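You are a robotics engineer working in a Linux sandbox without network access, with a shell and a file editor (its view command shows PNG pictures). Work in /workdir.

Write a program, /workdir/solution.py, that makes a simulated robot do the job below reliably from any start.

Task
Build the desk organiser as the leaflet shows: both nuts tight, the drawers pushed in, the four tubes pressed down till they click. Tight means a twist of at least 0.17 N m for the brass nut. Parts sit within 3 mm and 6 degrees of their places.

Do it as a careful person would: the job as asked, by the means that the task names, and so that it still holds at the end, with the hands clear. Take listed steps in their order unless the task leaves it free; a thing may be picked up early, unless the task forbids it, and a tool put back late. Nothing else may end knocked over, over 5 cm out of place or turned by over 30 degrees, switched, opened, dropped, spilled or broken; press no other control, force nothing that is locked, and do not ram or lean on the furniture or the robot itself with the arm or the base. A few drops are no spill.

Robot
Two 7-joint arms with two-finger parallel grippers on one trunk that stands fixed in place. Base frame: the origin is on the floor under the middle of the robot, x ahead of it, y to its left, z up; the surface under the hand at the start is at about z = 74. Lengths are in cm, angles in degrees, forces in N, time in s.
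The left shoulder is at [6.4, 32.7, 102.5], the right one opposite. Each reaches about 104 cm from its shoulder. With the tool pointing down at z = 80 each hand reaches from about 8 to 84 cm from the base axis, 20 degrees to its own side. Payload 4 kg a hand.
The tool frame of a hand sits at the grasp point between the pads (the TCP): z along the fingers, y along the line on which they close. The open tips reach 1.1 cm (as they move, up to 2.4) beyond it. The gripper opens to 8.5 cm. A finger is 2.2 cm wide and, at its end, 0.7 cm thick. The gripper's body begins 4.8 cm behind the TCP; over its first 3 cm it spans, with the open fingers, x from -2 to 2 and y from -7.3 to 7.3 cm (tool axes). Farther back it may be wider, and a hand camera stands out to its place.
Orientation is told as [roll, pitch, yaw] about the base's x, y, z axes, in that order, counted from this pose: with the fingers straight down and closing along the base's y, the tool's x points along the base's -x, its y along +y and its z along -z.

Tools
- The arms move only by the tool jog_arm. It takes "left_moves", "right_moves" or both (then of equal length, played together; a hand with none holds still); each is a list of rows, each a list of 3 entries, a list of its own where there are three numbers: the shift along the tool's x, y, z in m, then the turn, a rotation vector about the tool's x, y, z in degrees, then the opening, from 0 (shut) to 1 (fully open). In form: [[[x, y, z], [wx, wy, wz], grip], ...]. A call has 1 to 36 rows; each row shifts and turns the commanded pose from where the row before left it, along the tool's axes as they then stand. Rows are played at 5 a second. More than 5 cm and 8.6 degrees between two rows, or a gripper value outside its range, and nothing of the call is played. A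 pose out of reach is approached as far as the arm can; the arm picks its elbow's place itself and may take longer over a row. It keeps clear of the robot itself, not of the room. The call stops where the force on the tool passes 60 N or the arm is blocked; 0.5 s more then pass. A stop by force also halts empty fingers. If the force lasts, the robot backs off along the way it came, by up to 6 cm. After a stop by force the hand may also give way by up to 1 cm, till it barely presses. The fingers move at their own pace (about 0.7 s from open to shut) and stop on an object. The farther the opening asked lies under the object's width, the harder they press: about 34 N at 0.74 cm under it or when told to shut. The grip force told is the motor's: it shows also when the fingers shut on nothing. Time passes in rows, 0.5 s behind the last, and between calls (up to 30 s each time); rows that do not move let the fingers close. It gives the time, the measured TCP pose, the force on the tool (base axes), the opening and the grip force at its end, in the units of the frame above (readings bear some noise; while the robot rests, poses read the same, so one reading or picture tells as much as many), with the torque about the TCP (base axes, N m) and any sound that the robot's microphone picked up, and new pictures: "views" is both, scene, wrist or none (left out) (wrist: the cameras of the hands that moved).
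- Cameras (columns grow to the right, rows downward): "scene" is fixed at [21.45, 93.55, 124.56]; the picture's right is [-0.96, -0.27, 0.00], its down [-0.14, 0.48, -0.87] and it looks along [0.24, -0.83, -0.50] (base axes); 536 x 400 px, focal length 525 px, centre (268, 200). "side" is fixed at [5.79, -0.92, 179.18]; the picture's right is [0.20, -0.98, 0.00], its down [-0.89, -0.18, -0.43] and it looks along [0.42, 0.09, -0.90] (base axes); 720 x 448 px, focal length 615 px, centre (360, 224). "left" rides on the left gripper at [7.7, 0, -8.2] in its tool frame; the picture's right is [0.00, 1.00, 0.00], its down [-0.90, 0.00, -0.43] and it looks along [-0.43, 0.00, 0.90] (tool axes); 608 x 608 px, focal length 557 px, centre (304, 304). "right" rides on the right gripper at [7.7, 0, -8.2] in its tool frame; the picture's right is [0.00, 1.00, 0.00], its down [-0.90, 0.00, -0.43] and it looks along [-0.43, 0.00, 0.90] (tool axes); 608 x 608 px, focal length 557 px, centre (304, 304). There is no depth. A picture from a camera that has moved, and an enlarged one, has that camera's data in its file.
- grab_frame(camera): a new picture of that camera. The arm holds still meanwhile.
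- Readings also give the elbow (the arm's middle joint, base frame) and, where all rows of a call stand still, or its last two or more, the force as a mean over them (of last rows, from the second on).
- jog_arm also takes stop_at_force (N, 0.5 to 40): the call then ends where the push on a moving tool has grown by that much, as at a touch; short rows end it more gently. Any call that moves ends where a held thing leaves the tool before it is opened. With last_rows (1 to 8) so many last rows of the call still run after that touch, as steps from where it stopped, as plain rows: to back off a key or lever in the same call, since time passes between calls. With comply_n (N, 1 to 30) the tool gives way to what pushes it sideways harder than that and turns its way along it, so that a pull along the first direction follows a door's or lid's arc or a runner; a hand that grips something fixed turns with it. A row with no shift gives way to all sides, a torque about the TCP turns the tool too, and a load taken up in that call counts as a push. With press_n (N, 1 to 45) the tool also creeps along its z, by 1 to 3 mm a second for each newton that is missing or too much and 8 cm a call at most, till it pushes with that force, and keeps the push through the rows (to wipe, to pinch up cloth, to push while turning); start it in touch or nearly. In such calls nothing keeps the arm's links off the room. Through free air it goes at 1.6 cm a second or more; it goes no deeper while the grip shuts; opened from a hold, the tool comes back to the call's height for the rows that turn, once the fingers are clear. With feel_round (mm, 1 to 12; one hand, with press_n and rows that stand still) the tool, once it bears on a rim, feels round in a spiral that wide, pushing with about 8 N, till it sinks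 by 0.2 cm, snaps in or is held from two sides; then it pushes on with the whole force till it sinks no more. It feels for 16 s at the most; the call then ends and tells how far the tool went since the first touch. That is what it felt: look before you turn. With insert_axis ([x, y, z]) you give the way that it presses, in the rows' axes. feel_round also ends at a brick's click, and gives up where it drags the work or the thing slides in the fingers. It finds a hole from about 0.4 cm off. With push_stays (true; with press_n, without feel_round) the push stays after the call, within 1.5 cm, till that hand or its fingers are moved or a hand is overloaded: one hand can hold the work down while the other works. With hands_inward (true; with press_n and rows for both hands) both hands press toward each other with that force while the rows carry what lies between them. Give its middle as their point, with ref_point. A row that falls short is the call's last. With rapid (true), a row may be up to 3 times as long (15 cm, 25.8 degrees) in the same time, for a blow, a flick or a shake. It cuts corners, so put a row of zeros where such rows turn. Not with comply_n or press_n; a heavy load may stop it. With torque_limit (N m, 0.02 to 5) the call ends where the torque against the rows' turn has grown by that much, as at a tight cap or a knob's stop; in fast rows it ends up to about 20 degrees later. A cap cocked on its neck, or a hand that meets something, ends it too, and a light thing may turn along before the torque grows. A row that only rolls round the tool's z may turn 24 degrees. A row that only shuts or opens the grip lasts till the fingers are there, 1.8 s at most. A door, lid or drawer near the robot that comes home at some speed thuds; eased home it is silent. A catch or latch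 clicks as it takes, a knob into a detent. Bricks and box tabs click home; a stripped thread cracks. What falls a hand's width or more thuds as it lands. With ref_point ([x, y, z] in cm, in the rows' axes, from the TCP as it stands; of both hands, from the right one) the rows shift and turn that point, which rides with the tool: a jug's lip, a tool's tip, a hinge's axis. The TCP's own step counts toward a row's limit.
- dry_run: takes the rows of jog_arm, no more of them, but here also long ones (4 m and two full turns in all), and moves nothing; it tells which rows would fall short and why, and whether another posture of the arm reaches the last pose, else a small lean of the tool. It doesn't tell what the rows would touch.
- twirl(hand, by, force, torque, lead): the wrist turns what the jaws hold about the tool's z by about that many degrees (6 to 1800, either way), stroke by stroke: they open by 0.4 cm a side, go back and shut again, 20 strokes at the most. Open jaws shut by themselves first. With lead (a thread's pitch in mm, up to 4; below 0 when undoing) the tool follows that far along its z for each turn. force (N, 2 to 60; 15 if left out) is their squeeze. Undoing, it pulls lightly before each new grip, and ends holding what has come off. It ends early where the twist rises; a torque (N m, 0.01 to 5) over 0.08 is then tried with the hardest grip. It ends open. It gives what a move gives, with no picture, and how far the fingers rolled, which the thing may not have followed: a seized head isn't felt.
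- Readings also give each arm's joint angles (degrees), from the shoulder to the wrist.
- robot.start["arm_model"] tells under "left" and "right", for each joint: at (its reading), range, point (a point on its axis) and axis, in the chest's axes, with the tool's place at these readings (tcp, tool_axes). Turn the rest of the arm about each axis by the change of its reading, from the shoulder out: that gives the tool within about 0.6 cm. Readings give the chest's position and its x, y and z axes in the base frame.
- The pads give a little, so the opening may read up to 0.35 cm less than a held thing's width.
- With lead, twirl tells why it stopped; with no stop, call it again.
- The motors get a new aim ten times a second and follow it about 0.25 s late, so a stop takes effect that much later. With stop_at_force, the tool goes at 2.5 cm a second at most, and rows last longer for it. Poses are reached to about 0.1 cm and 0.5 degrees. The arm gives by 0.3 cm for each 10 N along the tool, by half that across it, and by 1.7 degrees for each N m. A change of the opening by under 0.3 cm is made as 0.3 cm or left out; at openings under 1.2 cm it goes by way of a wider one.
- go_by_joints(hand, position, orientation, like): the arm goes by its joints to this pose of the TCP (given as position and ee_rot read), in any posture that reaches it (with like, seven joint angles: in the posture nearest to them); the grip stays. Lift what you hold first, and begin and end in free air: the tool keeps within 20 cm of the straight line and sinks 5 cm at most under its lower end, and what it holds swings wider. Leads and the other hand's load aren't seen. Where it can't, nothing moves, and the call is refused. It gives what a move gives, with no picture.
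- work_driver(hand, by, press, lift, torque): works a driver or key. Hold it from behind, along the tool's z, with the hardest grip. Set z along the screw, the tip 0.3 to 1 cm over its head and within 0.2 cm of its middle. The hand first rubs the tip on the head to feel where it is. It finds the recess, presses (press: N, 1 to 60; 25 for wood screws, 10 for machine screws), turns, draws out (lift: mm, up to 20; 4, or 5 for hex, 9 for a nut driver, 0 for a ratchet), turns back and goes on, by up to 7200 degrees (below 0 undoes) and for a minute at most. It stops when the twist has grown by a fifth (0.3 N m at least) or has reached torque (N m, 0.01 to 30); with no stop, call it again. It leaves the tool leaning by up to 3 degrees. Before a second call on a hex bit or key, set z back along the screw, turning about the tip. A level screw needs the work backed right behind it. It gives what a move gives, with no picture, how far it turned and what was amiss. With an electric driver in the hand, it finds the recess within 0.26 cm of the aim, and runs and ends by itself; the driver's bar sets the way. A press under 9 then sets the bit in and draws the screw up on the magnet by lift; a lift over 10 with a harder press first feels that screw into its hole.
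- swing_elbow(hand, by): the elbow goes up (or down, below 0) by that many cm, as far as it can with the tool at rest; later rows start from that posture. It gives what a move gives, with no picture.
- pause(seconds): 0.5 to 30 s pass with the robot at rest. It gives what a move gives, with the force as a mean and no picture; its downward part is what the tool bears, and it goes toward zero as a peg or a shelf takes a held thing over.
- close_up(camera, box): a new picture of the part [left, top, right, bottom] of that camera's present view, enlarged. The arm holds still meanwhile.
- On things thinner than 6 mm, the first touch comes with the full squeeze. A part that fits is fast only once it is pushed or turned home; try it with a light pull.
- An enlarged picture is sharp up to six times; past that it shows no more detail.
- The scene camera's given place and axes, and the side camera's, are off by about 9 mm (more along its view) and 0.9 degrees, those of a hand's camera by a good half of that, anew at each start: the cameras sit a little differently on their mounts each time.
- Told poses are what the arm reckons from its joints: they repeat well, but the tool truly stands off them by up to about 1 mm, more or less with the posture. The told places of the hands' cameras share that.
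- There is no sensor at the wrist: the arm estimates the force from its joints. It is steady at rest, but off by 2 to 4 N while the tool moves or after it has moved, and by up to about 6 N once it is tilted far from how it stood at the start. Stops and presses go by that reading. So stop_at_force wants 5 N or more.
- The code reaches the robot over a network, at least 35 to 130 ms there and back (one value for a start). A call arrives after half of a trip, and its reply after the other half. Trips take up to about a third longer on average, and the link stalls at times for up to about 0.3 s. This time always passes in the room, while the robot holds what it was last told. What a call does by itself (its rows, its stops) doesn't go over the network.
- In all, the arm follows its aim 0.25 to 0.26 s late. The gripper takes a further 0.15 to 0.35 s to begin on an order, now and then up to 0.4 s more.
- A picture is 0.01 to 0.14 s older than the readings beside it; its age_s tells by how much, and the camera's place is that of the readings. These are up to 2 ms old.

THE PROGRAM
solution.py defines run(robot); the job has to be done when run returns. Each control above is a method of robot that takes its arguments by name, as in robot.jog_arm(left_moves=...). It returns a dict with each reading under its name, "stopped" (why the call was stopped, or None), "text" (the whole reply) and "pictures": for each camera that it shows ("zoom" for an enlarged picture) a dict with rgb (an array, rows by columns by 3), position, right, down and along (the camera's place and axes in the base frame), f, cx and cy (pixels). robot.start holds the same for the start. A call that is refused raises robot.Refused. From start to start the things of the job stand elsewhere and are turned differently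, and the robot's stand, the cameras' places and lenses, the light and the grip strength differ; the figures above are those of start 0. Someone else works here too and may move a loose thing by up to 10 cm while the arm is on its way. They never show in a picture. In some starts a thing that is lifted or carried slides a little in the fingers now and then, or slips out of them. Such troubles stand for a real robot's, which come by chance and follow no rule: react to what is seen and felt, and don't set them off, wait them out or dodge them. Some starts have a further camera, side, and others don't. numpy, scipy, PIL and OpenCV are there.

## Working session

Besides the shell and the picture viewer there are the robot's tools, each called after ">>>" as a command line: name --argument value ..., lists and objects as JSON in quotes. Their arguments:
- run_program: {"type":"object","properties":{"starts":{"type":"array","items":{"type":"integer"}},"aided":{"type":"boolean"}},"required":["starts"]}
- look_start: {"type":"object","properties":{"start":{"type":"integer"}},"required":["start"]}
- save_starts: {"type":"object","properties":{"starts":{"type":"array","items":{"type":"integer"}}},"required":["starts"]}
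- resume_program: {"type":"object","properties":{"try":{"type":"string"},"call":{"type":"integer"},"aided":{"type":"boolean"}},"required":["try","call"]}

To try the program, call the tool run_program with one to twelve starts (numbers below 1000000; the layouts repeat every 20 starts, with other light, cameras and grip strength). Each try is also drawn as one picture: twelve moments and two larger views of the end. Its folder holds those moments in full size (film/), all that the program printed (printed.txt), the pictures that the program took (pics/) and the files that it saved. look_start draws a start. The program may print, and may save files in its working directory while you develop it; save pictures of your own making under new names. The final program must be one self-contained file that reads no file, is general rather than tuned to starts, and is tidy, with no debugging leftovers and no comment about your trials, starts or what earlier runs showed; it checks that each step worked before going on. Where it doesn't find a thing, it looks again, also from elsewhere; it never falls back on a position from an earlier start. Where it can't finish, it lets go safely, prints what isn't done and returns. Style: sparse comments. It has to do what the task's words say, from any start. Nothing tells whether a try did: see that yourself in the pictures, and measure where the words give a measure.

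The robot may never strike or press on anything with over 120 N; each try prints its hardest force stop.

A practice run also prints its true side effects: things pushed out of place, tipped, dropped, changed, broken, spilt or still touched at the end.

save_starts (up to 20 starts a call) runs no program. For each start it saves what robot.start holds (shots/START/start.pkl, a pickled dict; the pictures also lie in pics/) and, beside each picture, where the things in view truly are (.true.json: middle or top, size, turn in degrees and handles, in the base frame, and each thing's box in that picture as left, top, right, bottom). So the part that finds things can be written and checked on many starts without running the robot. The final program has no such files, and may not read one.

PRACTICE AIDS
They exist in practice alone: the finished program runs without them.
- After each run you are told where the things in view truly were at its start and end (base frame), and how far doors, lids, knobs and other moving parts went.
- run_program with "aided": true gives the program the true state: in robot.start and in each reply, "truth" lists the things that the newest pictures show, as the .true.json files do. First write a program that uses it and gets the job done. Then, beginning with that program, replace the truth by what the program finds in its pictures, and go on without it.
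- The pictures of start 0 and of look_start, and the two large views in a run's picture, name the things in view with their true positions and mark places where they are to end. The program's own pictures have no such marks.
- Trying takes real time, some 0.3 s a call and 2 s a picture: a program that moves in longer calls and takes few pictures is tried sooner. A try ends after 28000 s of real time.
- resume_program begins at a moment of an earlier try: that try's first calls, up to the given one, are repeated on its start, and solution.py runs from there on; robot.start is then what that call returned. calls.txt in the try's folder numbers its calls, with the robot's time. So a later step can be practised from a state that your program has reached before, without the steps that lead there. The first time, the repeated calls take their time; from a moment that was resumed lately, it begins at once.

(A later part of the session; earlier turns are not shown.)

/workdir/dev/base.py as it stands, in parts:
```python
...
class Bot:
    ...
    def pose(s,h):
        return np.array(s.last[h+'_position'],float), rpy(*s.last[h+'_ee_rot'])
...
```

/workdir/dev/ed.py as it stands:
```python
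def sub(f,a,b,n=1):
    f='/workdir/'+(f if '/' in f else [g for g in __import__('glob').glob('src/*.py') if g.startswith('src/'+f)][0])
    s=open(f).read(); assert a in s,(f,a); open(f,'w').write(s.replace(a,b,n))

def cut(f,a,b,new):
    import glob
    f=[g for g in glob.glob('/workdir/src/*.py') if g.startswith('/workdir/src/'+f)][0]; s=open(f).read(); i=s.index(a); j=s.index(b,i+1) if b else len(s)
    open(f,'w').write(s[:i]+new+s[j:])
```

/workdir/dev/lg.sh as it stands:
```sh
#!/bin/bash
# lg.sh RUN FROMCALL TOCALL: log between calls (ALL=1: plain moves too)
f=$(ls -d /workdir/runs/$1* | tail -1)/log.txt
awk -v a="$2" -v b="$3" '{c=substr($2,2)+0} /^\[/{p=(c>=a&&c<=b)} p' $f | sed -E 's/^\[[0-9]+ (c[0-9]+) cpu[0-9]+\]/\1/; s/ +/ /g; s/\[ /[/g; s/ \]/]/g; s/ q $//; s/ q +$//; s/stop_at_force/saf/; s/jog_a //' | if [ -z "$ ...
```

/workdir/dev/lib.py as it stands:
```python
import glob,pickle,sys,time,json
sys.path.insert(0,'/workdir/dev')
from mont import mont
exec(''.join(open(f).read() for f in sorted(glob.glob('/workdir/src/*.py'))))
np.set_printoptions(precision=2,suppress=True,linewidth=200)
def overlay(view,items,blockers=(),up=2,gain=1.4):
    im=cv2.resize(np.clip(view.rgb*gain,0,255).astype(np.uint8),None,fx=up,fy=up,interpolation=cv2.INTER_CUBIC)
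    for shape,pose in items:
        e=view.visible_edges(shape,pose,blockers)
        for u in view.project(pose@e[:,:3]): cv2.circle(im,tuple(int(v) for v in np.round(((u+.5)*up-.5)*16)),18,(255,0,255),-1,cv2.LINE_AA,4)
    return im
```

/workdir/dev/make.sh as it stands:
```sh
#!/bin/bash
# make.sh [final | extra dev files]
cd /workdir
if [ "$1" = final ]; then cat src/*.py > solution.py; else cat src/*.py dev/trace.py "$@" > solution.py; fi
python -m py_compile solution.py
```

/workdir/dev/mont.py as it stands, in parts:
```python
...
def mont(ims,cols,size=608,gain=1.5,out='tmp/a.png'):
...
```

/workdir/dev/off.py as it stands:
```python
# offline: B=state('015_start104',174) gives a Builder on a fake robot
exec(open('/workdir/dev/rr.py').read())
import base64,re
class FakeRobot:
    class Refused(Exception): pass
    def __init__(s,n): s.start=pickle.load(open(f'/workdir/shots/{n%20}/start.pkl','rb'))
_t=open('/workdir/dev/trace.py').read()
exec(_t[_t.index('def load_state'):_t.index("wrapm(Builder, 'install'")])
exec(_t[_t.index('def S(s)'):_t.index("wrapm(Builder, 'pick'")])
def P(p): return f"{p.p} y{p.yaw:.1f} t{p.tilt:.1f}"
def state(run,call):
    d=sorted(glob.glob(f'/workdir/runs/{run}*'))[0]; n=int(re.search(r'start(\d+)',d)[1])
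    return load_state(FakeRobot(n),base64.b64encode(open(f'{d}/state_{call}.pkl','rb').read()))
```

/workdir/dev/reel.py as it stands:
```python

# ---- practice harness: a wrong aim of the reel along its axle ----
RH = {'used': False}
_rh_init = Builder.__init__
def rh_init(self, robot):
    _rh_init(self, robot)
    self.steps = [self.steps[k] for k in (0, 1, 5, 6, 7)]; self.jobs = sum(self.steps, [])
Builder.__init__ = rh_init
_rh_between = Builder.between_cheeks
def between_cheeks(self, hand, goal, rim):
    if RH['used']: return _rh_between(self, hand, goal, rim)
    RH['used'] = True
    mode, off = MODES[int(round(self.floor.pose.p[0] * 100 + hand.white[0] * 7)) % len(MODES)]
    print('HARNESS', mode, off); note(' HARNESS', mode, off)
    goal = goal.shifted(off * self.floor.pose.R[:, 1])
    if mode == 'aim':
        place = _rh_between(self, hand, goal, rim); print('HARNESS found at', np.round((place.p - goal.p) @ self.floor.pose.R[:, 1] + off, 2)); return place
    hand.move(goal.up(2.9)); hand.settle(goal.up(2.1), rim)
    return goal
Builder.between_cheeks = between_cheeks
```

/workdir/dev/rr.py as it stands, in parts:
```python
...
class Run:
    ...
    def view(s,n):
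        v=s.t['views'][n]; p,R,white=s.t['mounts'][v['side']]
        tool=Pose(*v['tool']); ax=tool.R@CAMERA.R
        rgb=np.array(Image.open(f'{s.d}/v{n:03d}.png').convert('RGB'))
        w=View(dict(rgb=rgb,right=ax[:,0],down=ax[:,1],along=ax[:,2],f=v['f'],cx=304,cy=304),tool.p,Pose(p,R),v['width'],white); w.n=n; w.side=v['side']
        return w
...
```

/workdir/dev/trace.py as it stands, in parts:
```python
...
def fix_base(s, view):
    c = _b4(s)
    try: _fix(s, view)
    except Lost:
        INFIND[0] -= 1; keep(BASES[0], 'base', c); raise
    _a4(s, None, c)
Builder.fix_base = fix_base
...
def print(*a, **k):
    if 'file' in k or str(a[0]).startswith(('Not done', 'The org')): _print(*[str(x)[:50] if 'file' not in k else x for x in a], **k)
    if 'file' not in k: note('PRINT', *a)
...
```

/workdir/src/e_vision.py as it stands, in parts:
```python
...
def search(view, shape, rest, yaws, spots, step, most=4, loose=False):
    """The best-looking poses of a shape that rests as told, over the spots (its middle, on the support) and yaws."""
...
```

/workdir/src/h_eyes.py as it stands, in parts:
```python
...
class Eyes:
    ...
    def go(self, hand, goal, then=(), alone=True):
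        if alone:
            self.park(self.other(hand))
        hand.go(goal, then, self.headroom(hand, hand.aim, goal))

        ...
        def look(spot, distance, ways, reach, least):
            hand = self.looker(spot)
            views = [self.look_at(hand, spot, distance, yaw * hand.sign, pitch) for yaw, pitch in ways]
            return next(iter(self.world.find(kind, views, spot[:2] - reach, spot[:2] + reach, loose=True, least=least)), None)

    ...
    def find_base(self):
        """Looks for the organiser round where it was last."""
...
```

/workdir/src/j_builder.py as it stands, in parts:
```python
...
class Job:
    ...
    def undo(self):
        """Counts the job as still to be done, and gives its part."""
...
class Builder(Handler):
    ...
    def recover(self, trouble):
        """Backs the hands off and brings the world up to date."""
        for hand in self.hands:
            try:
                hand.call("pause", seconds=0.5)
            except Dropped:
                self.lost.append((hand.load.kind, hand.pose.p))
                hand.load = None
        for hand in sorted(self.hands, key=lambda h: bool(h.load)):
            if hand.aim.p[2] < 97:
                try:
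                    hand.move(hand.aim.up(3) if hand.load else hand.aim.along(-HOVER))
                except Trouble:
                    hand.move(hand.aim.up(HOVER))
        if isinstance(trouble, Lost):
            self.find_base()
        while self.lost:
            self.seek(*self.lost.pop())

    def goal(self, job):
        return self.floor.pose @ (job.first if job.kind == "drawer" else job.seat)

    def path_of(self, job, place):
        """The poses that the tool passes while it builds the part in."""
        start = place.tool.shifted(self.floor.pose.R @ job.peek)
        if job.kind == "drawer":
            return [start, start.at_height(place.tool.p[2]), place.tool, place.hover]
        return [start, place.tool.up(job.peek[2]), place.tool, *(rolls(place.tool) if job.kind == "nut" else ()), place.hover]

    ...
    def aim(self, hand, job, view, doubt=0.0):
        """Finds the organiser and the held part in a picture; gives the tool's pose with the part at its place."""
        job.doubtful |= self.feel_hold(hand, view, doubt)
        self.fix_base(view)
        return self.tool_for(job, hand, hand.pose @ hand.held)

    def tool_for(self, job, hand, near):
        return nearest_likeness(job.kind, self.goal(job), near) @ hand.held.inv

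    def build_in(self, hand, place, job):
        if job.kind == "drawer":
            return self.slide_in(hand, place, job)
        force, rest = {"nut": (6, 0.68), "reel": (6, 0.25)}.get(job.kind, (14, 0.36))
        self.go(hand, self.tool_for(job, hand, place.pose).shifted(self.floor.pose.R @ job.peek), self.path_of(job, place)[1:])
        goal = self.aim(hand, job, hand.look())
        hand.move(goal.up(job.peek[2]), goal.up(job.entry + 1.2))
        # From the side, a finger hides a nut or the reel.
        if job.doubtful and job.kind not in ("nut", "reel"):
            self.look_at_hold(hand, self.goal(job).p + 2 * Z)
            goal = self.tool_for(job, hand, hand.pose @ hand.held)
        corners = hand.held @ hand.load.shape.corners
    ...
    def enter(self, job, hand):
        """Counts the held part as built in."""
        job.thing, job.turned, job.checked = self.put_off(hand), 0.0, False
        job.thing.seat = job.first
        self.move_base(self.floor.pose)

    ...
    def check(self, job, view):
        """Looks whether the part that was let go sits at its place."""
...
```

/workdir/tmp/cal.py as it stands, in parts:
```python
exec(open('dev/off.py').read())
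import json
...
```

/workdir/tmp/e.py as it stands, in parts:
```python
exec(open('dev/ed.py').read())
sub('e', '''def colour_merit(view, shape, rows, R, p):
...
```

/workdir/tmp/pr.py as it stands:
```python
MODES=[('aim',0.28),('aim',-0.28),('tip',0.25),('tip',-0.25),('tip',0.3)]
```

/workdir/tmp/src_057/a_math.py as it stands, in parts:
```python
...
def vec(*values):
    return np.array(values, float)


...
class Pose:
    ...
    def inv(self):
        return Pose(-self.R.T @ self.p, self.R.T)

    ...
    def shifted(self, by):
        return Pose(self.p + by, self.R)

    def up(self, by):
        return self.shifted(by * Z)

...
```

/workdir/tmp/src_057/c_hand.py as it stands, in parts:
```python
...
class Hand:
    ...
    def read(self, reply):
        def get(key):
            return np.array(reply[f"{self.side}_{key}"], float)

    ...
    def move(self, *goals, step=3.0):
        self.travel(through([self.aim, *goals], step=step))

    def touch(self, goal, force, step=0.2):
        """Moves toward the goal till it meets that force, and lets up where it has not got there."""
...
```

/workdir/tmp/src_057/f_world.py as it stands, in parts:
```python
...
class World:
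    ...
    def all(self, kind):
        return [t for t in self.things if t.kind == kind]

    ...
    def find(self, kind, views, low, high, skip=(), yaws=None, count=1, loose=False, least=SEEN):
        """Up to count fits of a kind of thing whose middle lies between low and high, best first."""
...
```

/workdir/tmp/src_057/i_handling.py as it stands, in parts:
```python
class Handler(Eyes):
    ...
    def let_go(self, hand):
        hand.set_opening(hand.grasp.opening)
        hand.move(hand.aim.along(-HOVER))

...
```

```bash
cd /workdir; sed -i 's/    try: _fix(s, view)/    try: r = _fix(s, view)/; s/^    _a4(s, None, c)$/    _a4(s, None, c); return r/' dev/trace.py; cat runs/060_start1059/printed.txt | head -30; W=165 dev/lg.sh 060_start1059 138 280 | cut -c1-165 | head -130
```

```text
Not done: deck, inner cheek, outer cheek, divider,
c138 FIT 37 SLID deck [27] [69.62 11.22 84.09] y-4.1 t0.1 q0.98 s0.99 c0.97 n346 d[-0.02 0. -1.35 0.03 0.06 0.03]
c138 in tool [0.03 -0. 3.01] [-0.05 0.02 -0.03] [0.99, 0.49, 0.54, 0.46, 0.45]
c138 FIT 38 base organiser [27] [65.67 11.55 73.89] y-4.1 t0.0 q0.80 s0.81 c0.97 n182 d[0.01 0.06 0.01 0.03 -0.02 -0.13]
c138 goal [65.69 11.55 88.01]
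c142 FIT 39 base organiser [28] [65.77 11.59 73.9] y-4.1 t0.0 q0.82 s0.86 c0.88 n170 d[0.1 0.04 0.01 -0. 0. 0.02]
c142 FIT 40 base organiser [28] [65.77 11.59 73.9] y-4.1 t0.0 q0.82 s0.85 c0.88 n170 d[0.1 0.04 0. -0. 0. 0.02]
c142 FIT 41 held deck [28] [65.6 11.46 82.58] y-4.1 t0.3 q0.91 s0.92 c0.97 n490 d[-0.05 -0.01 -0.07 -0.05 0.23 0.02]
c142 in tool [0.05 -0.01 3.09] [-0. 0.26 -0.05] [0.92, 0.95, 0.49, 0.59, 0.34]
c144 ! l 13 {'saf': 14} [65.74 11.71 88.42] [-0.3 -0.5 -4.] F [-2.1 3.9 8.1] w 0.63 23.5 q [-3 76 -91 54 79 99 132] 
c148 FIT 42 base organiser [29] [65.7 11.5 73.9] y-4.1 t0.0 q0.52 s0.53 c0.98 n688 d[0.04 -0.04 0. 0. 0.02 -0.02]
c148 PRINT deck: the organiser is not where it was
c149 ! pause l 0 {'seconds': 0.5} [65.67 11.51 94.95] [0. -0.3 -4.] F [0. -0.3 0.] w 3.0 0.0 q [0 71 -92 46 78 105 136] 
c150 ! pause r 0 {'seconds': 0.5} [62.11 -2.72 95.72] [-0.1 -30. 76.] F [-2.7 -0.8 -1.6] w 8.52 0.0 q [15 38 -2 77 -31 53 -104] 
c157 go_by l 0 [38.93 26.01 108.02] [-0.1 5.1 0.] F [0.1 -0.7 -0.2] w 8.52 0.0 q [-40 17 -66 91 13 87 152] 
c160 FIT 43 base organiser [30] [65.84 11.5 73.91] y-3.4 t0.0 q0.70 s0.70 c0.98 n829 d[-0.05 -0.01 0.01 -0. 0.01 -0.59]
c160 FIT 44 base organiser [30] [65.84 11.49 73.91] y-3.4 t0.0 q0.70 s0.70 c0.98 n829 d[-0.09 0.14 0.01 0. 0.01 -1.91]
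c167 PRINT deck: the organiser is not to be seen
c168 ! pause l 0 {'seconds': 0.5} [59.04 16.42 109.33] [2.4 5.6 -44.8] F [1.1 0.2 -0.4] w 8.52 0.0 q [24 39 11 41 -2 104 -150] 
c169 ! pause r 0 {'seconds': 0.5} [26. -55.98 105.99] [0.2 -0.2 76.1] F [-0.4 0.8 -0.3] w 8.52 0.1 q [-23 -1 26 105 0 76 -55] 
c173 FIT 45 base organiser [33] [65.69 11.52 73.89] y-4.2 t0.0 q0.60 s0.60 c0.94 n867 d[0.03 -0.03 -0. -0. 0. -0.09]
c173 PRINT deck: the organiser is not where it was
c174 ! pause l 0 {'seconds': 0.5} [59.9 11.53 99.96] [0.1 -5. 0.3] F [0.5 -1. 0.8] w 8.52 0.1 q [-1 46 -54 63 39 83 134] 
c175 ! pause r 0 {'seconds': 0.5} [25.99 -55.99 105.99] [0.2 -0.2 76.1] F [0.6 0.7 -0.4] w 8.52 0.0 q [-23 -1 26 105 0 76 -55] 
c185 PRINT deck: the organiser is not to be seen
c186 ! pause l 0 {'seconds': 0.5} [59.07 16.43 109.39] [2.1 5.5 -44.8] F [0.3 -0.2 0.1] w 8.52 0.1 q [22 39 8 41 -1 104 -151] 
c187 ! pause r 0 {'seconds': 0.5} [26. -55.99 105.99] [0.2 -0.1 76.1] F [0.2 1.9 -1.3] w 8.52 0.0 q [-23 -1 26 105 0 76 -55] 
c191 FIT 46 base organiser [37] [65.7 11.5 73.9] y-4.2 t0.0 q0.60 s0.61 c0.94 n867 d[0.04 -0.04 0. 0. 0.01 -0.07]
c191 PRINT deck: the organiser is not where it was
c192 ! pause l 0 {'seconds': 0.5} [59.85 11.58 100.02] [0.1 -5.2 0.1] F [0.7 -0.4 0.6] w 8.52 0.0 q [-2 47 -58 64 42 84 132] 
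c193 ! pause r 0 {'seconds': 0.5} [25.99 -55.99 105.99] [0.2 -0.1 76.1] F [0. -0.5 -1.] w 8.52 0.1 q [-23 -1 26 105 0 76 -55] 
c203 PRINT deck: the organiser is not to be seen
c204 ! pause l 0 {'seconds': 0.5} [59.04 16.42 109.32] [2.1 5.6 -45.] F [1. -0.2 -0.6] w 8.52 0.1 q [21 39 3 41 3 103 -153] 
c205 ! pause r 0 {'seconds': 0.5} [25.99 -55.99 105.99] [0.2 -0.1 76.1] F [-0.3 2.3 0.9] w 8.52 0.2 q [-23 -1 26 105 0 76 -55] 
c209 FIT 47 base organiser [41] [65.7 11.53 73.89] y-4.2 t0.0 q0.61 s0.61 c0.94 n867 d[0.03 -0.02 -0. -0. 0. -0.06]
c209 PRINT deck: the organiser is not where it was
c210 ! pause l 0 {'seconds': 0.5} [59.92 11.53 100.04] [-0.4 -5.1 0.2] F [0.8 -0.2 -0.8] w 8.52 0.0 q [-3 48 -62 64 45 85 131] 
c211 ! pause r 0 {'seconds': 0.5} [25.99 -55.99 105.99] [0.2 -0.2 76.1] F [-0.4 -1.9 0.6] w 8.52 0.1 q [-23 -1 26 105 0 76 -55] 
c221 PRINT deck: the organiser is not to be seen
c222 ! pause l 0 {'seconds': 0.5} [59.1 16.43 109.39] [2.5 5.5 -44.9] F [0.5 0.6 -0.8] w 8.52 0.1 q [20 39 2 41 4 103 -153] 
c223 ! pause r 0 {'seconds': 0.5} [26. -55.98 105.99] [0.2 -0.1 76.1] F [-0.7 1.8 -0.5] w 8.52 0.1 q [-23 -1 26 105 0 76 -55] 
c227 FIT 48 base organiser [45] [65.69 11.52 73.89] y-4.2 t0.0 q0.59 s0.59 c0.94 n867 d[0.02 -0.02 -0. -0. 0.01 -0.09]
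c227 PRINT deck: the organiser is not where it was
c228 ! pause l 0 {'seconds': 0.5} [59.83 11.47 99.98] [-0.4 -4.6 0.1] F [0.8 0.7 -1.] w 8.52 0.1 q [-4 50 -65 63 47 87 130] 
c229 ! pause r 0 {'seconds': 0.5} [25.99 -55.99 106.] [0.2 -0.1 76.1] F [0.2 -0.9 0.6] w 8.52 0.1 q [-23 -1 26 105 0 76 -55] 
c239 PRINT deck: the organiser is not to be seen
c240 ! pause l 0 {'seconds': 0.5} [59.06 16.41 109.33] [2.3 5.6 -44.8] F [0.7 -0.3 -0.4] w 8.52 0.0 q [19 40 -3 41 6 104 -155] 
c241 ! pause r 0 {'seconds': 0.5} [26. -55.98 105.99] [0.2 -0.2 76.1] F [-0.7 1. -1.3] w 8.52 0.1 q [-23 -1 26 105 0 76 -55] 
c245 FIT 49 base organiser [49] [65.71 11.54 73.89] y-4.2 t0.0 q0.61 s0.61 c0.94 n867 d[0.04 -0.01 -0. -0. 0. -0.08]
c245 PRINT deck: the organiser is not where it was
c246 ! pause l 0 {'seconds': 0.5} [59.92 11.55 100.01] [0. -5. 0.2] F [0.5 0.5 -0.5] w 8.52 0.1 q [-4 51 -68 63 50 88 128] 
c247 ! pause r 0 {'seconds': 0.5} [26. -55.99 105.99] [0.2 -0.2 76.1] F [0.3 -0.6 -0.6] w 8.52 0.0 q [-23 -1 26 105 0 76 -55] 
c257 PRINT deck: the organiser is not to be seen
c258 ! pause l 0 {'seconds': 0.5} [59.01 16.4 109.34] [2.2 5.6 -45.] F [1.6 1. -0.6] w 8.52 0.1 q [17 40 -7 41 9 104 -156] 
c259 ! pause r 0 {'seconds': 0.5} [25.99 -55.99 105.99] [0.2 -0.2 76.1] F [1. 1.6 -0.1] w 8.52 0.1 q [-23 -1 26 105 0 76 -55] 
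c263 FIT 50 base organiser [53] [65.69 11.5 73.89] y-4.2 t0.0 q0.59 s0.59 c0.92 n867 d[0.02 -0.04 -0. -0. 0.01 -0.08]
c263 PRINT deck: the organiser is not where it was
c264 ! pause l 0 {'seconds': 0.5} [59.94 11.52 99.95] [0.1 -5.1 0.4] F [0.3 0.4 0.8] w 8.52 0.0 q [-5 52 -70 63 51 89 127] 
c265 ! pause r 0 {'seconds': 0.5} [26. -55.98 105.99] [0.2 -0.1 76.1] F [1. 0.2 -1.3] w 8.52 0.0 q [-23 -1 26 105 0 76 -55] 
c267 go_by l 0 [38.97 26.01 108.] [0. 5.1 -0.1] F [-1. 0.5 0.] w 8.52 0.0 q [-40 17 -66 91 13 87 152] 
c277 PRINT deck: the organiser is not to be seen
c277 PRINT deck: given up
c279 PRINT Not done: deck, inner cheek, outer cheek, divider, reel
c279 END
```

View /workdir/runs/060_start1059/film.png

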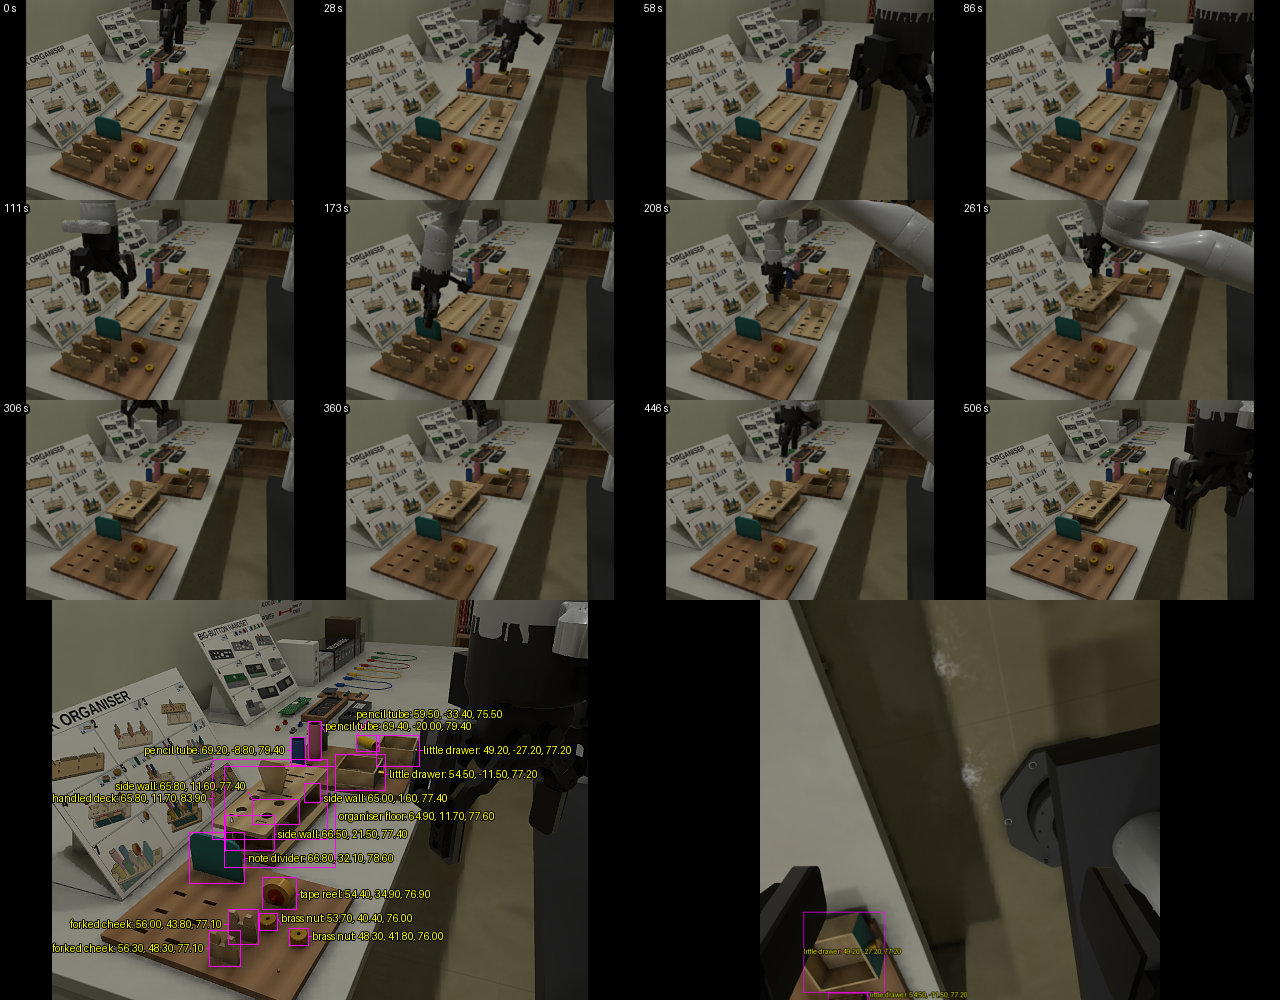

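```bash
cd /workdir; sed -n 1,40p dev/rr.py | cut -c1-160; python3 - <<'E'
import glob,re,numpy as np
out=[]
for f in sorted(glob.glob('runs/0[3-6]*/log.txt')):
    L=open(f).read().split('\n'); on=False; goal=None; z0=None; dz=0; res=[]
    for l in L:
        if '=== JOB' in l:
            if on and res: out.append((f[5:-8],res))
            on='deck' in l; res=[]
        if not on: continue
        m=re.search(r'in tool +\[(.*?)\]',l)
        if m: zz=float(m[1].split()[2]); dz=0 if z0 is None else zz-z0; z0=zz if z0 is None else z0
        m=re.search(r'goal +\[(.*?)\]',l)
        if m: goal=float(m[1].split()[2]); z0=zz; dz=0
        if 'PLACE' in l: z0=None
        m=re.search(r"\{'saf': 14\} \[(.*?)\]",l)
        if m and goal: res.append(round(float(m[1].split()[2])-goal-dz,2))
        if 'WIGGLE' in l: res.append('w')
one=[r[0] for _,r in out if len(r)==1]
print(len(out),np.percentile(one,[0,5,25,50,75,95,100]), sorted(one)[-8:]); print([x for x in out if len(x[1])>1][-25:])
E
```

```text
# load a run: R=load('runs/006_start0'); R.view(n)
exec(open('/workdir/dev/lib.py').read())
from PIL import Image
class Run:
    def __init__(s,d):
        if not d.startswith('runs'): d=sorted(glob.glob(f'/workdir/runs/{d}*'))[0]
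        s.d=d; s.t=pickle.load(open(d+'/trace.pkl','rb'))
    def view(s,n):
        v=s.t['views'][n]; p,R,white=s.t['mounts'][v['side']]
        tool=Pose(*v['tool']); ax=tool.R@CAMERA.R
        rgb=np.array(Image.open(f'{s.d}/v{n:03d}.png').convert('RGB'))
        w=View(dict(rgb=rgb,right=ax[:,0],down=ax[:,1],along=ax[:,2],f=v['f'],cx=304,cy=304),tool.p,Pose(p,R),v['width'],white); w.n=n; w.side=v['side']
        return w
    def fit(s,i,k=-1,up=2,crop=True):
        f=s.t['fits'][i]; v=s.view(f['views'][k]); v.camera=Pose(*f['cams'][k]); pose=Pose(*f['pose'])
        shape=SHAPES.get(f['kind'])
        if shape is None:
            ms=[(k,SHAPES[k],Pose(p,R)) for k,p,R in f['members']]; pl=("floor", "wall", "deck", "cheek", "divider")
            shape=Assembly([m[1:] for m in ms if m[0] in pl],[m[1:] for m in ms if m[0] not in pl]); shape.corners=shape.edges[:,:3]
        im=overlay(v,[(shape,pose)],[(SHAPES.get(k) or gripper(k),Pose(p,R),m) for k,p,R,m in f['blockers']],up)
        if crop:
            u=v.project(pose@shape.corners)*up; a=np.clip(u.min(0)-30,0,608*up).astype(int); b=np.clip(u.max(0)+30,0,608*up).astype(int)
            if (b-a).min()>10: im=im[a[1]:b[1],a[0]:b[0]]
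        return (f"{i} {f['tag']} {f['kind']} q{f['q']:.2f}",im)Traceback (most recent call last):
  File "<stdin>", line 19, in <module>
    return _quantile_unchecked(
        a, q, axis, out, overwrite_input, method, keepdims, weights)
    return _ureduce(a,
                    func=_quantile_ureduce_func,
    ...<5 lines>...
                    overwrite_input=overwrite_input,
                    method=method)
    r = func(a, **kwargs)
    result = _quantile(arr,
                       quantiles=q,
    ...<2 lines>...
                       out=out,
                       weights=wgt)
    result = _lerp(previous,
                next,
                gamma,
                out=out)
    diff_b_a = subtract(b, a)
numpy._core._exceptions._UFuncNoLoopError: ufunc 'subtract' did not contain a loop with signature matching types (dtype('<U1'), dtype('<U1')) -> None
```

```bash
cd /workdir; grep -n "saf\|stop_at" runs/060_start1059/log.txt | sed -n 7,9p | cut -c1-200; cat > tmp/rest.py <<'E'
import glob,re,sys,numpy as np
for kind in ('deck','wall','cheek','divider'):
  out=[]
  for f in sorted(glob.glob('runs/0[3-6]*/log.txt')):
    L=open(f).read().split('\n'); on=False; goal=None; z0=None; zz=0; res=[]
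    for l in L:
        if '=== JOB' in l or 'END' in l:
            if on and res: out.append((f[5:-8],res))
            on=kind in l; res=[]
        if not on: continue
        m=re.search(r'in tool +\[(.*?)\]',l)
        if m: zz=float(m[1].split()[2])
        m=re.search(r'goal +\[(.*?)\]',l)
        if m: goal=float(m[1].split()[2]); z0=zz
        m=re.search(r"': 14\} +\[(.*?)\]",l)
        if m and goal: res.append(round(float(m[1].split()[2])-goal-(zz-z0),2))
        if 'WIGGLE' in l: res.append('w')
  one=[r[0] for _,r in out if len(r)==1 and r[0]!='w']
  print(kind,len(out),np.round(np.percentile(one,[0,5,25,50,75,95,100]),2), sorted(one)[-8:]); print('   ',[(x[0][-4:],x[1][:7]) for x in out if len(x[1])>1][-14:])
E
python3 tmp/rest.py; python3 - <<'E'
exec(open('dev/off.py').read())
R=Run('060_start1059')
import os; print([f for f in os.listdir(R.d) if f.startswith('state')])
B=state('060_start1059',125)
B.world.things.remove(B.world.all('deck')[0])
vs=[R.view(n) for n in (30,31,32)]
for f in B.world.find('deck',vs[:2],B.floor.pose.p[:2]-8,B.floor.pose.p[:2]+8,loose=True,least=0.3):
    o=B.floor.pose.inv@f.pose; print(f.quality,o.p,Rotation.from_matrix(o.R).as_rotvec(degrees=True))
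mont([(str(n),R.view(n).rgb) for n in (28,29,30)],3,608)
E
```

```text
167:[254 c133 cpu40]    ! jog_a l 6 {'stop_at_force': 8} [49.94 10.89 81.19] [0.  0.1 0.1] F [ 0.  -0.6 -0.4] w 3.0 0.0 q  
185:[271 c144 cpu41]    ! jog_a l 13 {'stop_at_force': 14} [65.74 11.71 88.42] [-0.3 -0.5 -4. ] F [-2.1  3.9  8.1] w 0.63 23.5 q [ -3  76 -91  54  79  99 132] 
deck 81 [-0.11 -0.05 -0.01  0.01  0.03  0.09  0.34] [0.06, 0.06, 0.06, 0.06, 0.09, 0.1, 0.33, 0.34]
    [('t162', [0.47, 'w', 0.48, 'w', 0.45, 'w', 0.02]), ('t164', [0.59, 'w', 0.03]), ('t168', [0.47, 'w', 0.47, 'w', 0.46, 'w', 0.03]), ('t202', [0.53, 'w', -0.02]), ('1025', [0.42, 'w', 0.39, 'w', -0.01]), ('1027', [0.74, 'w', 0.0]), ('1032', [0.44, 'w', 0.43, 'w', 0.42, 'w', -0.02]), ('1044', [0.77, 'w', 0.0]), ('1045', [0.67, 'w', 0.66, 'w', -0.25, -0.26]), ('t246', [0.57, 'w', 0.42, 'w', 0.4, 'w', -0.04]), ('t250', [0.73, 'w', 0.03]), ('1055', [0.45, 'w', 0.02]), ('1057', [0.47, 'w', 0.03]), ('1058', [1.29, 'w', 1.2, 'w', 1.13, 'w', 0.41])]
wall 242 [-0.09 -0.03  0.    0.02  0.04  0.06  0.17] [0.07, 0.07, 0.07, 0.08, 0.08, 0.08, 0.09, 0.17]
    [('1020', [0.71, 'w', 0.11]), ('1023', [0.64, 'w', 0.04]), ('1025', [0.7, 'w', 0.03]), ('1025', [0.78, 'w', 0.77, 'w', 0.8, 'w', 0.01]), ('1030', [0.67, 'w', 0.07]), ('1032', [0.63, 'w', 0.02]), ('t219', [1.15, 'w', 1.14, 'w', 1.12, 'w', 1.11]), ('1042', [0.63, 'w', 0.01]), ('1043', [0.63, 'w', -0.01]), ('1043', [0.62, 'w', 0.01]), ('1046', [0.69, 'w', 0.01]), ('1048', [0.68, 'w', 0.02]), ('t245', [0.64, 'w', -0.06]), ('t250', [0.64, 'w', 0.04])]
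cheek 149 [-0.25 -0.06 -0.03 -0.01  0.    0.05  0.32] [0.05, 0.07, 0.09, 0.15, 0.17, 0.27, 0.29, 0.32]
    [('t134', [0.8, 'w', 0.79, 'w', 0.78, 'w', 0.77]), ('t139', [0.76, 'w', 0.1]), ('t140', [0.96, 'w', 0.28]), ('t177', [0.41, 'w', 0.41, 'w', 0.38, 'w', 0.37]), ('t200', [0.61, 'w', -0.05]), ('t202', [0.62, 'w', -0.07]), ('t204', [0.5, 'w', 0.49, 'w', 0.51, 'w', 0.5]), ('1030', [0.78, 'w', 0.78, 'w', 0.76, 'w', 0.75]), ('1041', [0.63, 'w', 0.57, 'w', 0.52, 'w', 0.48]), ('1043', [0.92, 'w', 0.92, 'w', 0.91, 'w', 0.91]), ('1046', [0.59, 'w', -0.01]), ('t243', [0.81, 'w', 0.15])]
divider 72 [-0.15 -0.07 -0.04 -0.02  0.01  0.09  0.32] [0.03, 0.03, 0.03, 0.04, 0.1, 0.1, 0.26, 0.32]
    [('1005', [0.69, 'w', 0.06]), ('t166', [0.03, 0.01, 0.1]), ('1026', [0.54, 'w', -0.03]), ('1045', [0.02, 0.09]), ('1047', [-0.2, -0.21]), ('t242', [0.71, 'w', 0.64, 'w', 0.52, 'w', 0.43]), ('t244', [0.59, 'w', -0.07])]
['state_125.pkl', 'state_105.pkl', 'state_63.pkl', 'state_85.pkl']
0.9522475518861111 [0.07 0.03 5.92] [-2.19  0.25  0.03]
```

View /workdir/tmp/a.png

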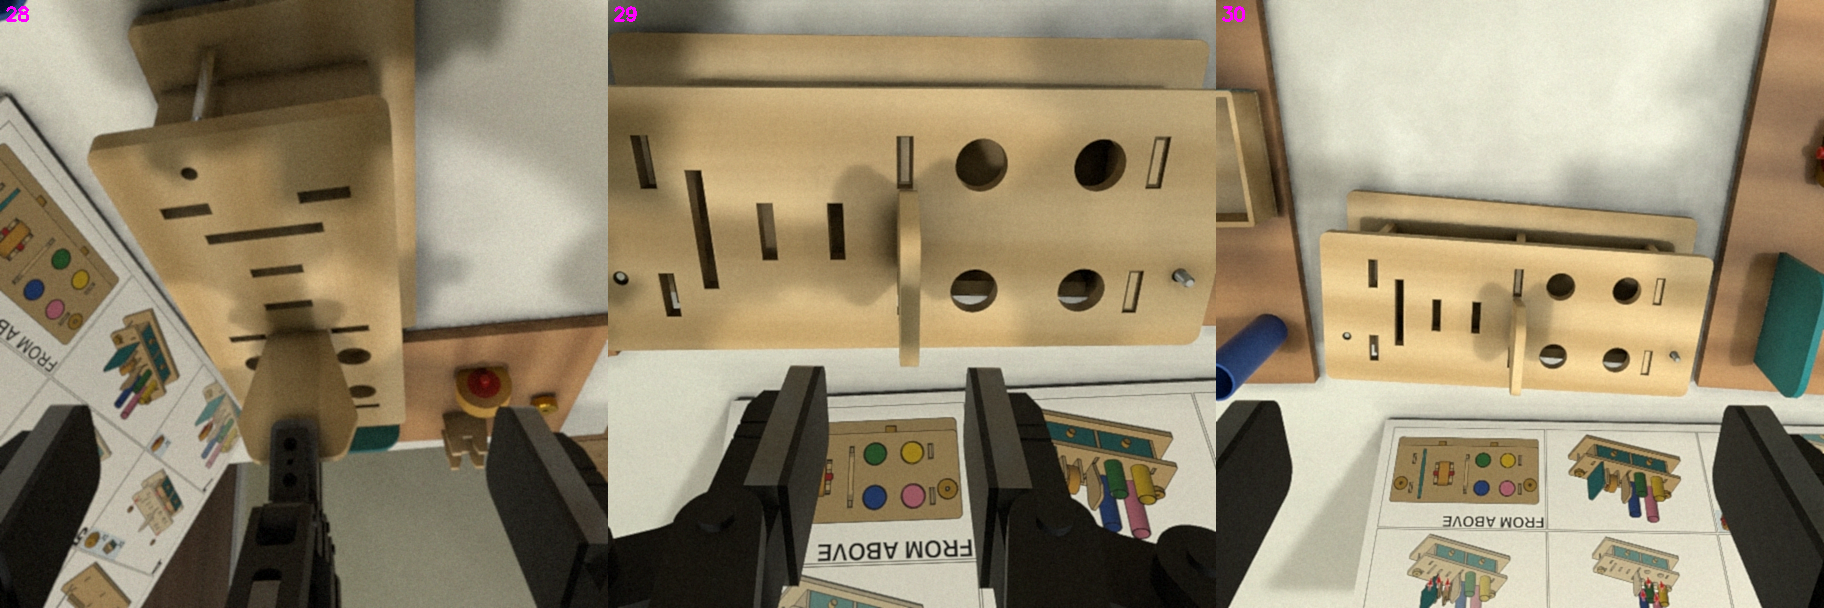

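```bash
cd /workdir; grep -h "HARNESS" runs/060_*/log.txt | cut -c1-100; python3 - <<'E'
exec(open('dev/ed.py').read())
sub('j','{"nut": (6, 0.68), "reel": (6, 0.25)}','{"deck": (14, 0.22), "nut": (6, 0.68), "reel": (6, 0.25)}')
sub('j','''        if isinstance(trouble, Lost):
            self.find_base()
''','''        if isinstance(trouble, Lost):
            try:
                self.find_base()
            except Trouble:
                # A wall or deck that was left askew spoils the organiser's outline.
                for job in self.jobs:
                    if job.kind in ("wall", "deck") and job.thing and not job.checked:
                        job.undo()
                raise
''')
E
cat >> dev/reel.py <<'E'
_rh_build_in = Builder.build_in
def rh_build_in(self, hand, place, job):
    if job.kind == 'deck' and not RH.get('deck'):
        RH['deck'] = True
        self.go(hand, self.tool_for(job, hand, place.pose).shifted(self.floor.pose.R @ job.peek), self.path_of(job, place)[1:])
        off = random.choice((vec(0, 0.2, 0), vec(0, -0.2, 0), vec(0.25, 0, 0), vec(0, 0.16, 0)))
        goal = self.aim(hand, job, hand.look()).shifted(self.floor.pose.R @ off)
        hand.move(goal.up(6), goal.up(2.4)); hand.touch(goal.up(-0.3), 8)
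        print('HARNESS deck', off, round(hand.pose.p[2] - goal.p[2], 2))
        self.enter(job, hand); self.let_go(hand)
        return self.check(job, hand.look())
    return _rh_build_in(self, hand, place, job)
Builder.build_in = rh_build_in
import random
E
echo "MODES=[('aim',0.28),('tip',0.3),('tip',-0.33),('tip',0.35),('tip',0.27)]" > tmp/pr.py
dev/make.sh tmp/pr.py dev/reel.py; for r in 1056 1057 1058 1060; do grep -A14 "HARNESS" runs/060_start$r/log.txt | grep -v "FIT\|dry" | cut -c1-130 | head -8; done
```

```text
[368 c224 cpu42] PRINT HARNESS tip 0.25
[368 c224 cpu42]  HARNESS tip 0.25
[376 c229 cpu44] PRINT HARNESS tip -0.25
[376 c229 cpu44]  HARNESS tip -0.25
[347 c219 cpu40] PRINT HARNESS tip -0.25
[347 c219 cpu40]  HARNESS tip -0.25
[426 c245 cpu46] PRINT HARNESS aim -0.28
[426 c245 cpu46]  HARNESS aim -0.28
[439 c254 cpu46] PRINT HARNESS found at -0.15
[386 c225 cpu44] PRINT HARNESS aim 0.28
[386 c225 cpu44]  HARNESS aim 0.28
[403 c237 cpu44] PRINT HARNESS found at 0.02
[376 c229 cpu44] PRINT HARNESS tip -0.25
[376 c229 cpu44]  HARNESS tip -0.25
[377 c230 cpu44]      jog_a l 1  [58.22 -8.48 87.79] [ -0.1   0.1 -84.8] F [ 1.8  0.5 -2.3] w 4.76 37.4 q  
[378 c231 cpu44]      jog_a l 3  [58.21 -8.41 86.93] [  0.   -0.4 -84.9] F [ 1.7 -1.6 -0.5] w 4.76 37.7 q  
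[381 c232 cpu44]    ! jog_a l 12 {'stop_at_force': 6} [58.24 -8.45 84.87] [  0.1  -0.1 -85. ] F [ 1.7 -0.1  3.5] w 4.76 37.1 q [  
[383 c233 cpu44]      jog_a l 1  [58.24 -8.44 84.88] [  0.1  -0.1 -84.9] F [ 2.3 -0.9 -1.3] w 6.24 0.1 q  
[384 c234 cpu44]      jog_a l 3  [58.22 -8.42 91.09] [  0.1  -0.1 -85. ] F [ 2.9 -0.1 -1.2] w 6.24 0.0 q  
[384 c235 cpu44]   look 45 left [58.22 -8.42 91.09] y94.9 t179.9
[347 c219 cpu40] PRINT HARNESS tip -0.25
[347 c219 cpu40]  HARNESS tip -0.25
[348 c220 cpu40]      jog_a l 1  [51.64 -8.2  87.7 ] [-0.1 -0.2 90.1] F [-0.1  1.3 -0.8] w 4.81 40.8 q  
[349 c221 cpu40]      jog_a l 3  [51.57 -8.28 87.01] [-0.1 -0.2 90.1] F [-0.8 -0.2 -2. ] w 4.81 40.7 q  
[352 c222 cpu40]    ! jog_a l 13 {'stop_at_force': 6} [51.64 -8.23 84.87] [-0.1 -0.2 90.1] F [-0.7  1.1  1.1] w 4.81 40.9 q [ 26  
[354 c223 cpu40]      jog_a l 1  [51.63 -8.23 84.86] [-0.1 -0.2 90.1] F [-0.5  0.7  0.4] w 6.25 0.0 q  
[355 c224 cpu40]      jog_a l 3  [51.6  -8.24 91.34] [-0.1 -0.1 90.1] F [-0.8  1.  -1.2] w 6.25 0.0 q  
[355 c225 cpu40]   look 44 left [51.6  -8.24 91.34] y-89.8 t179.7
[426 c245 cpu46] PRINT HARNESS aim -0.28
[426 c245 cpu46]  HARNESS aim -0.28
[427 c246 cpu46]      jog_a r 3  [66.55 -8.93 88.91] [  0.3 -12.4  89.6] F [2.1 1.1 2.9] w 4.81 44.6 q  
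[429 c247 cpu46]    ! jog_a r 11 {'stop_at_force': 6} [66.58 -8.86 88.42] [ -0.1 -12.5  89.7] F [2.5 2.1 4.3] w 4.81 43.5 q [  13 
[430 c248 cpu46]      jog_a r 1  [66.52 -8.92 89.12] [  0.  -12.4  89.7] F [ 1.9  0.9 -0.4] w 4.81 44.2 q  
[431 c249 cpu46]      jog_a r 3  [66.52 -9.1  88.89] [  0.2 -12.3  89.2] F [1.3 1.9 1.3] w 4.81 43.6 q  
[433 c250 cpu46]    ! jog_a r 11 {'stop_at_force': 6} [66.55 -9.03 88.41] [  0.3 -12.3  89.2] F [2.1 0.6 4.2] w 4.81 44.1 q [  13 
[434 c251 cpu46]      jog_a r 1  [66.47 -9.16 89.19] [  0.3 -12.3  89.2] F [1.  3.5 1.6] w 4.81 44.0 q  
[386 c225 cpu44] PRINT HARNESS aim 0.28
[386 c225 cpu44]  HARNESS aim 0.28
[387 c226 cpu44]      jog_a l 3  [56.51  7.27 88.96] [-0.1  0.  89.7] F [-0.5 -1.2  0.7] w 4.8 30.6 q  
[389 c227 cpu44]    ! jog_a l 11 {'stop_at_force': 6} [56.55  7.19 88.44] [-0.1  0.  89.7] F [-0.7 -0.3  1.5] w 4.8 29.8 q [ 10  4
[390 c228 cpu44]      jog_a l 1  [56.6   7.3  89.23] [-0.1  0.  89.7] F [-1.  -0.6 -1.5] w 4.8 29.6 q  
[391 c229 cpu44]      jog_a l 3  [56.51  7.13 88.94] [ 0.  -0.2 89.6] F [-0.5 -0.4 -0.5] w 4.8 29.8 q  
[393 c230 cpu44]    ! jog_a l 11 {'stop_at_force': 6} [56.56  7.08 88.42] [ 0.  -0.2 89.6] F [-0.4 -0.7  1.8] w 4.8 30.1 q [ 11  4
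[394 c231 cpu44]      jog_a l 1  [56.49  7.09 89.16] [ 0.  -0.2 89.6] F [-0.9 -0.5 -1.9] w 4.8 30.0 q  
```

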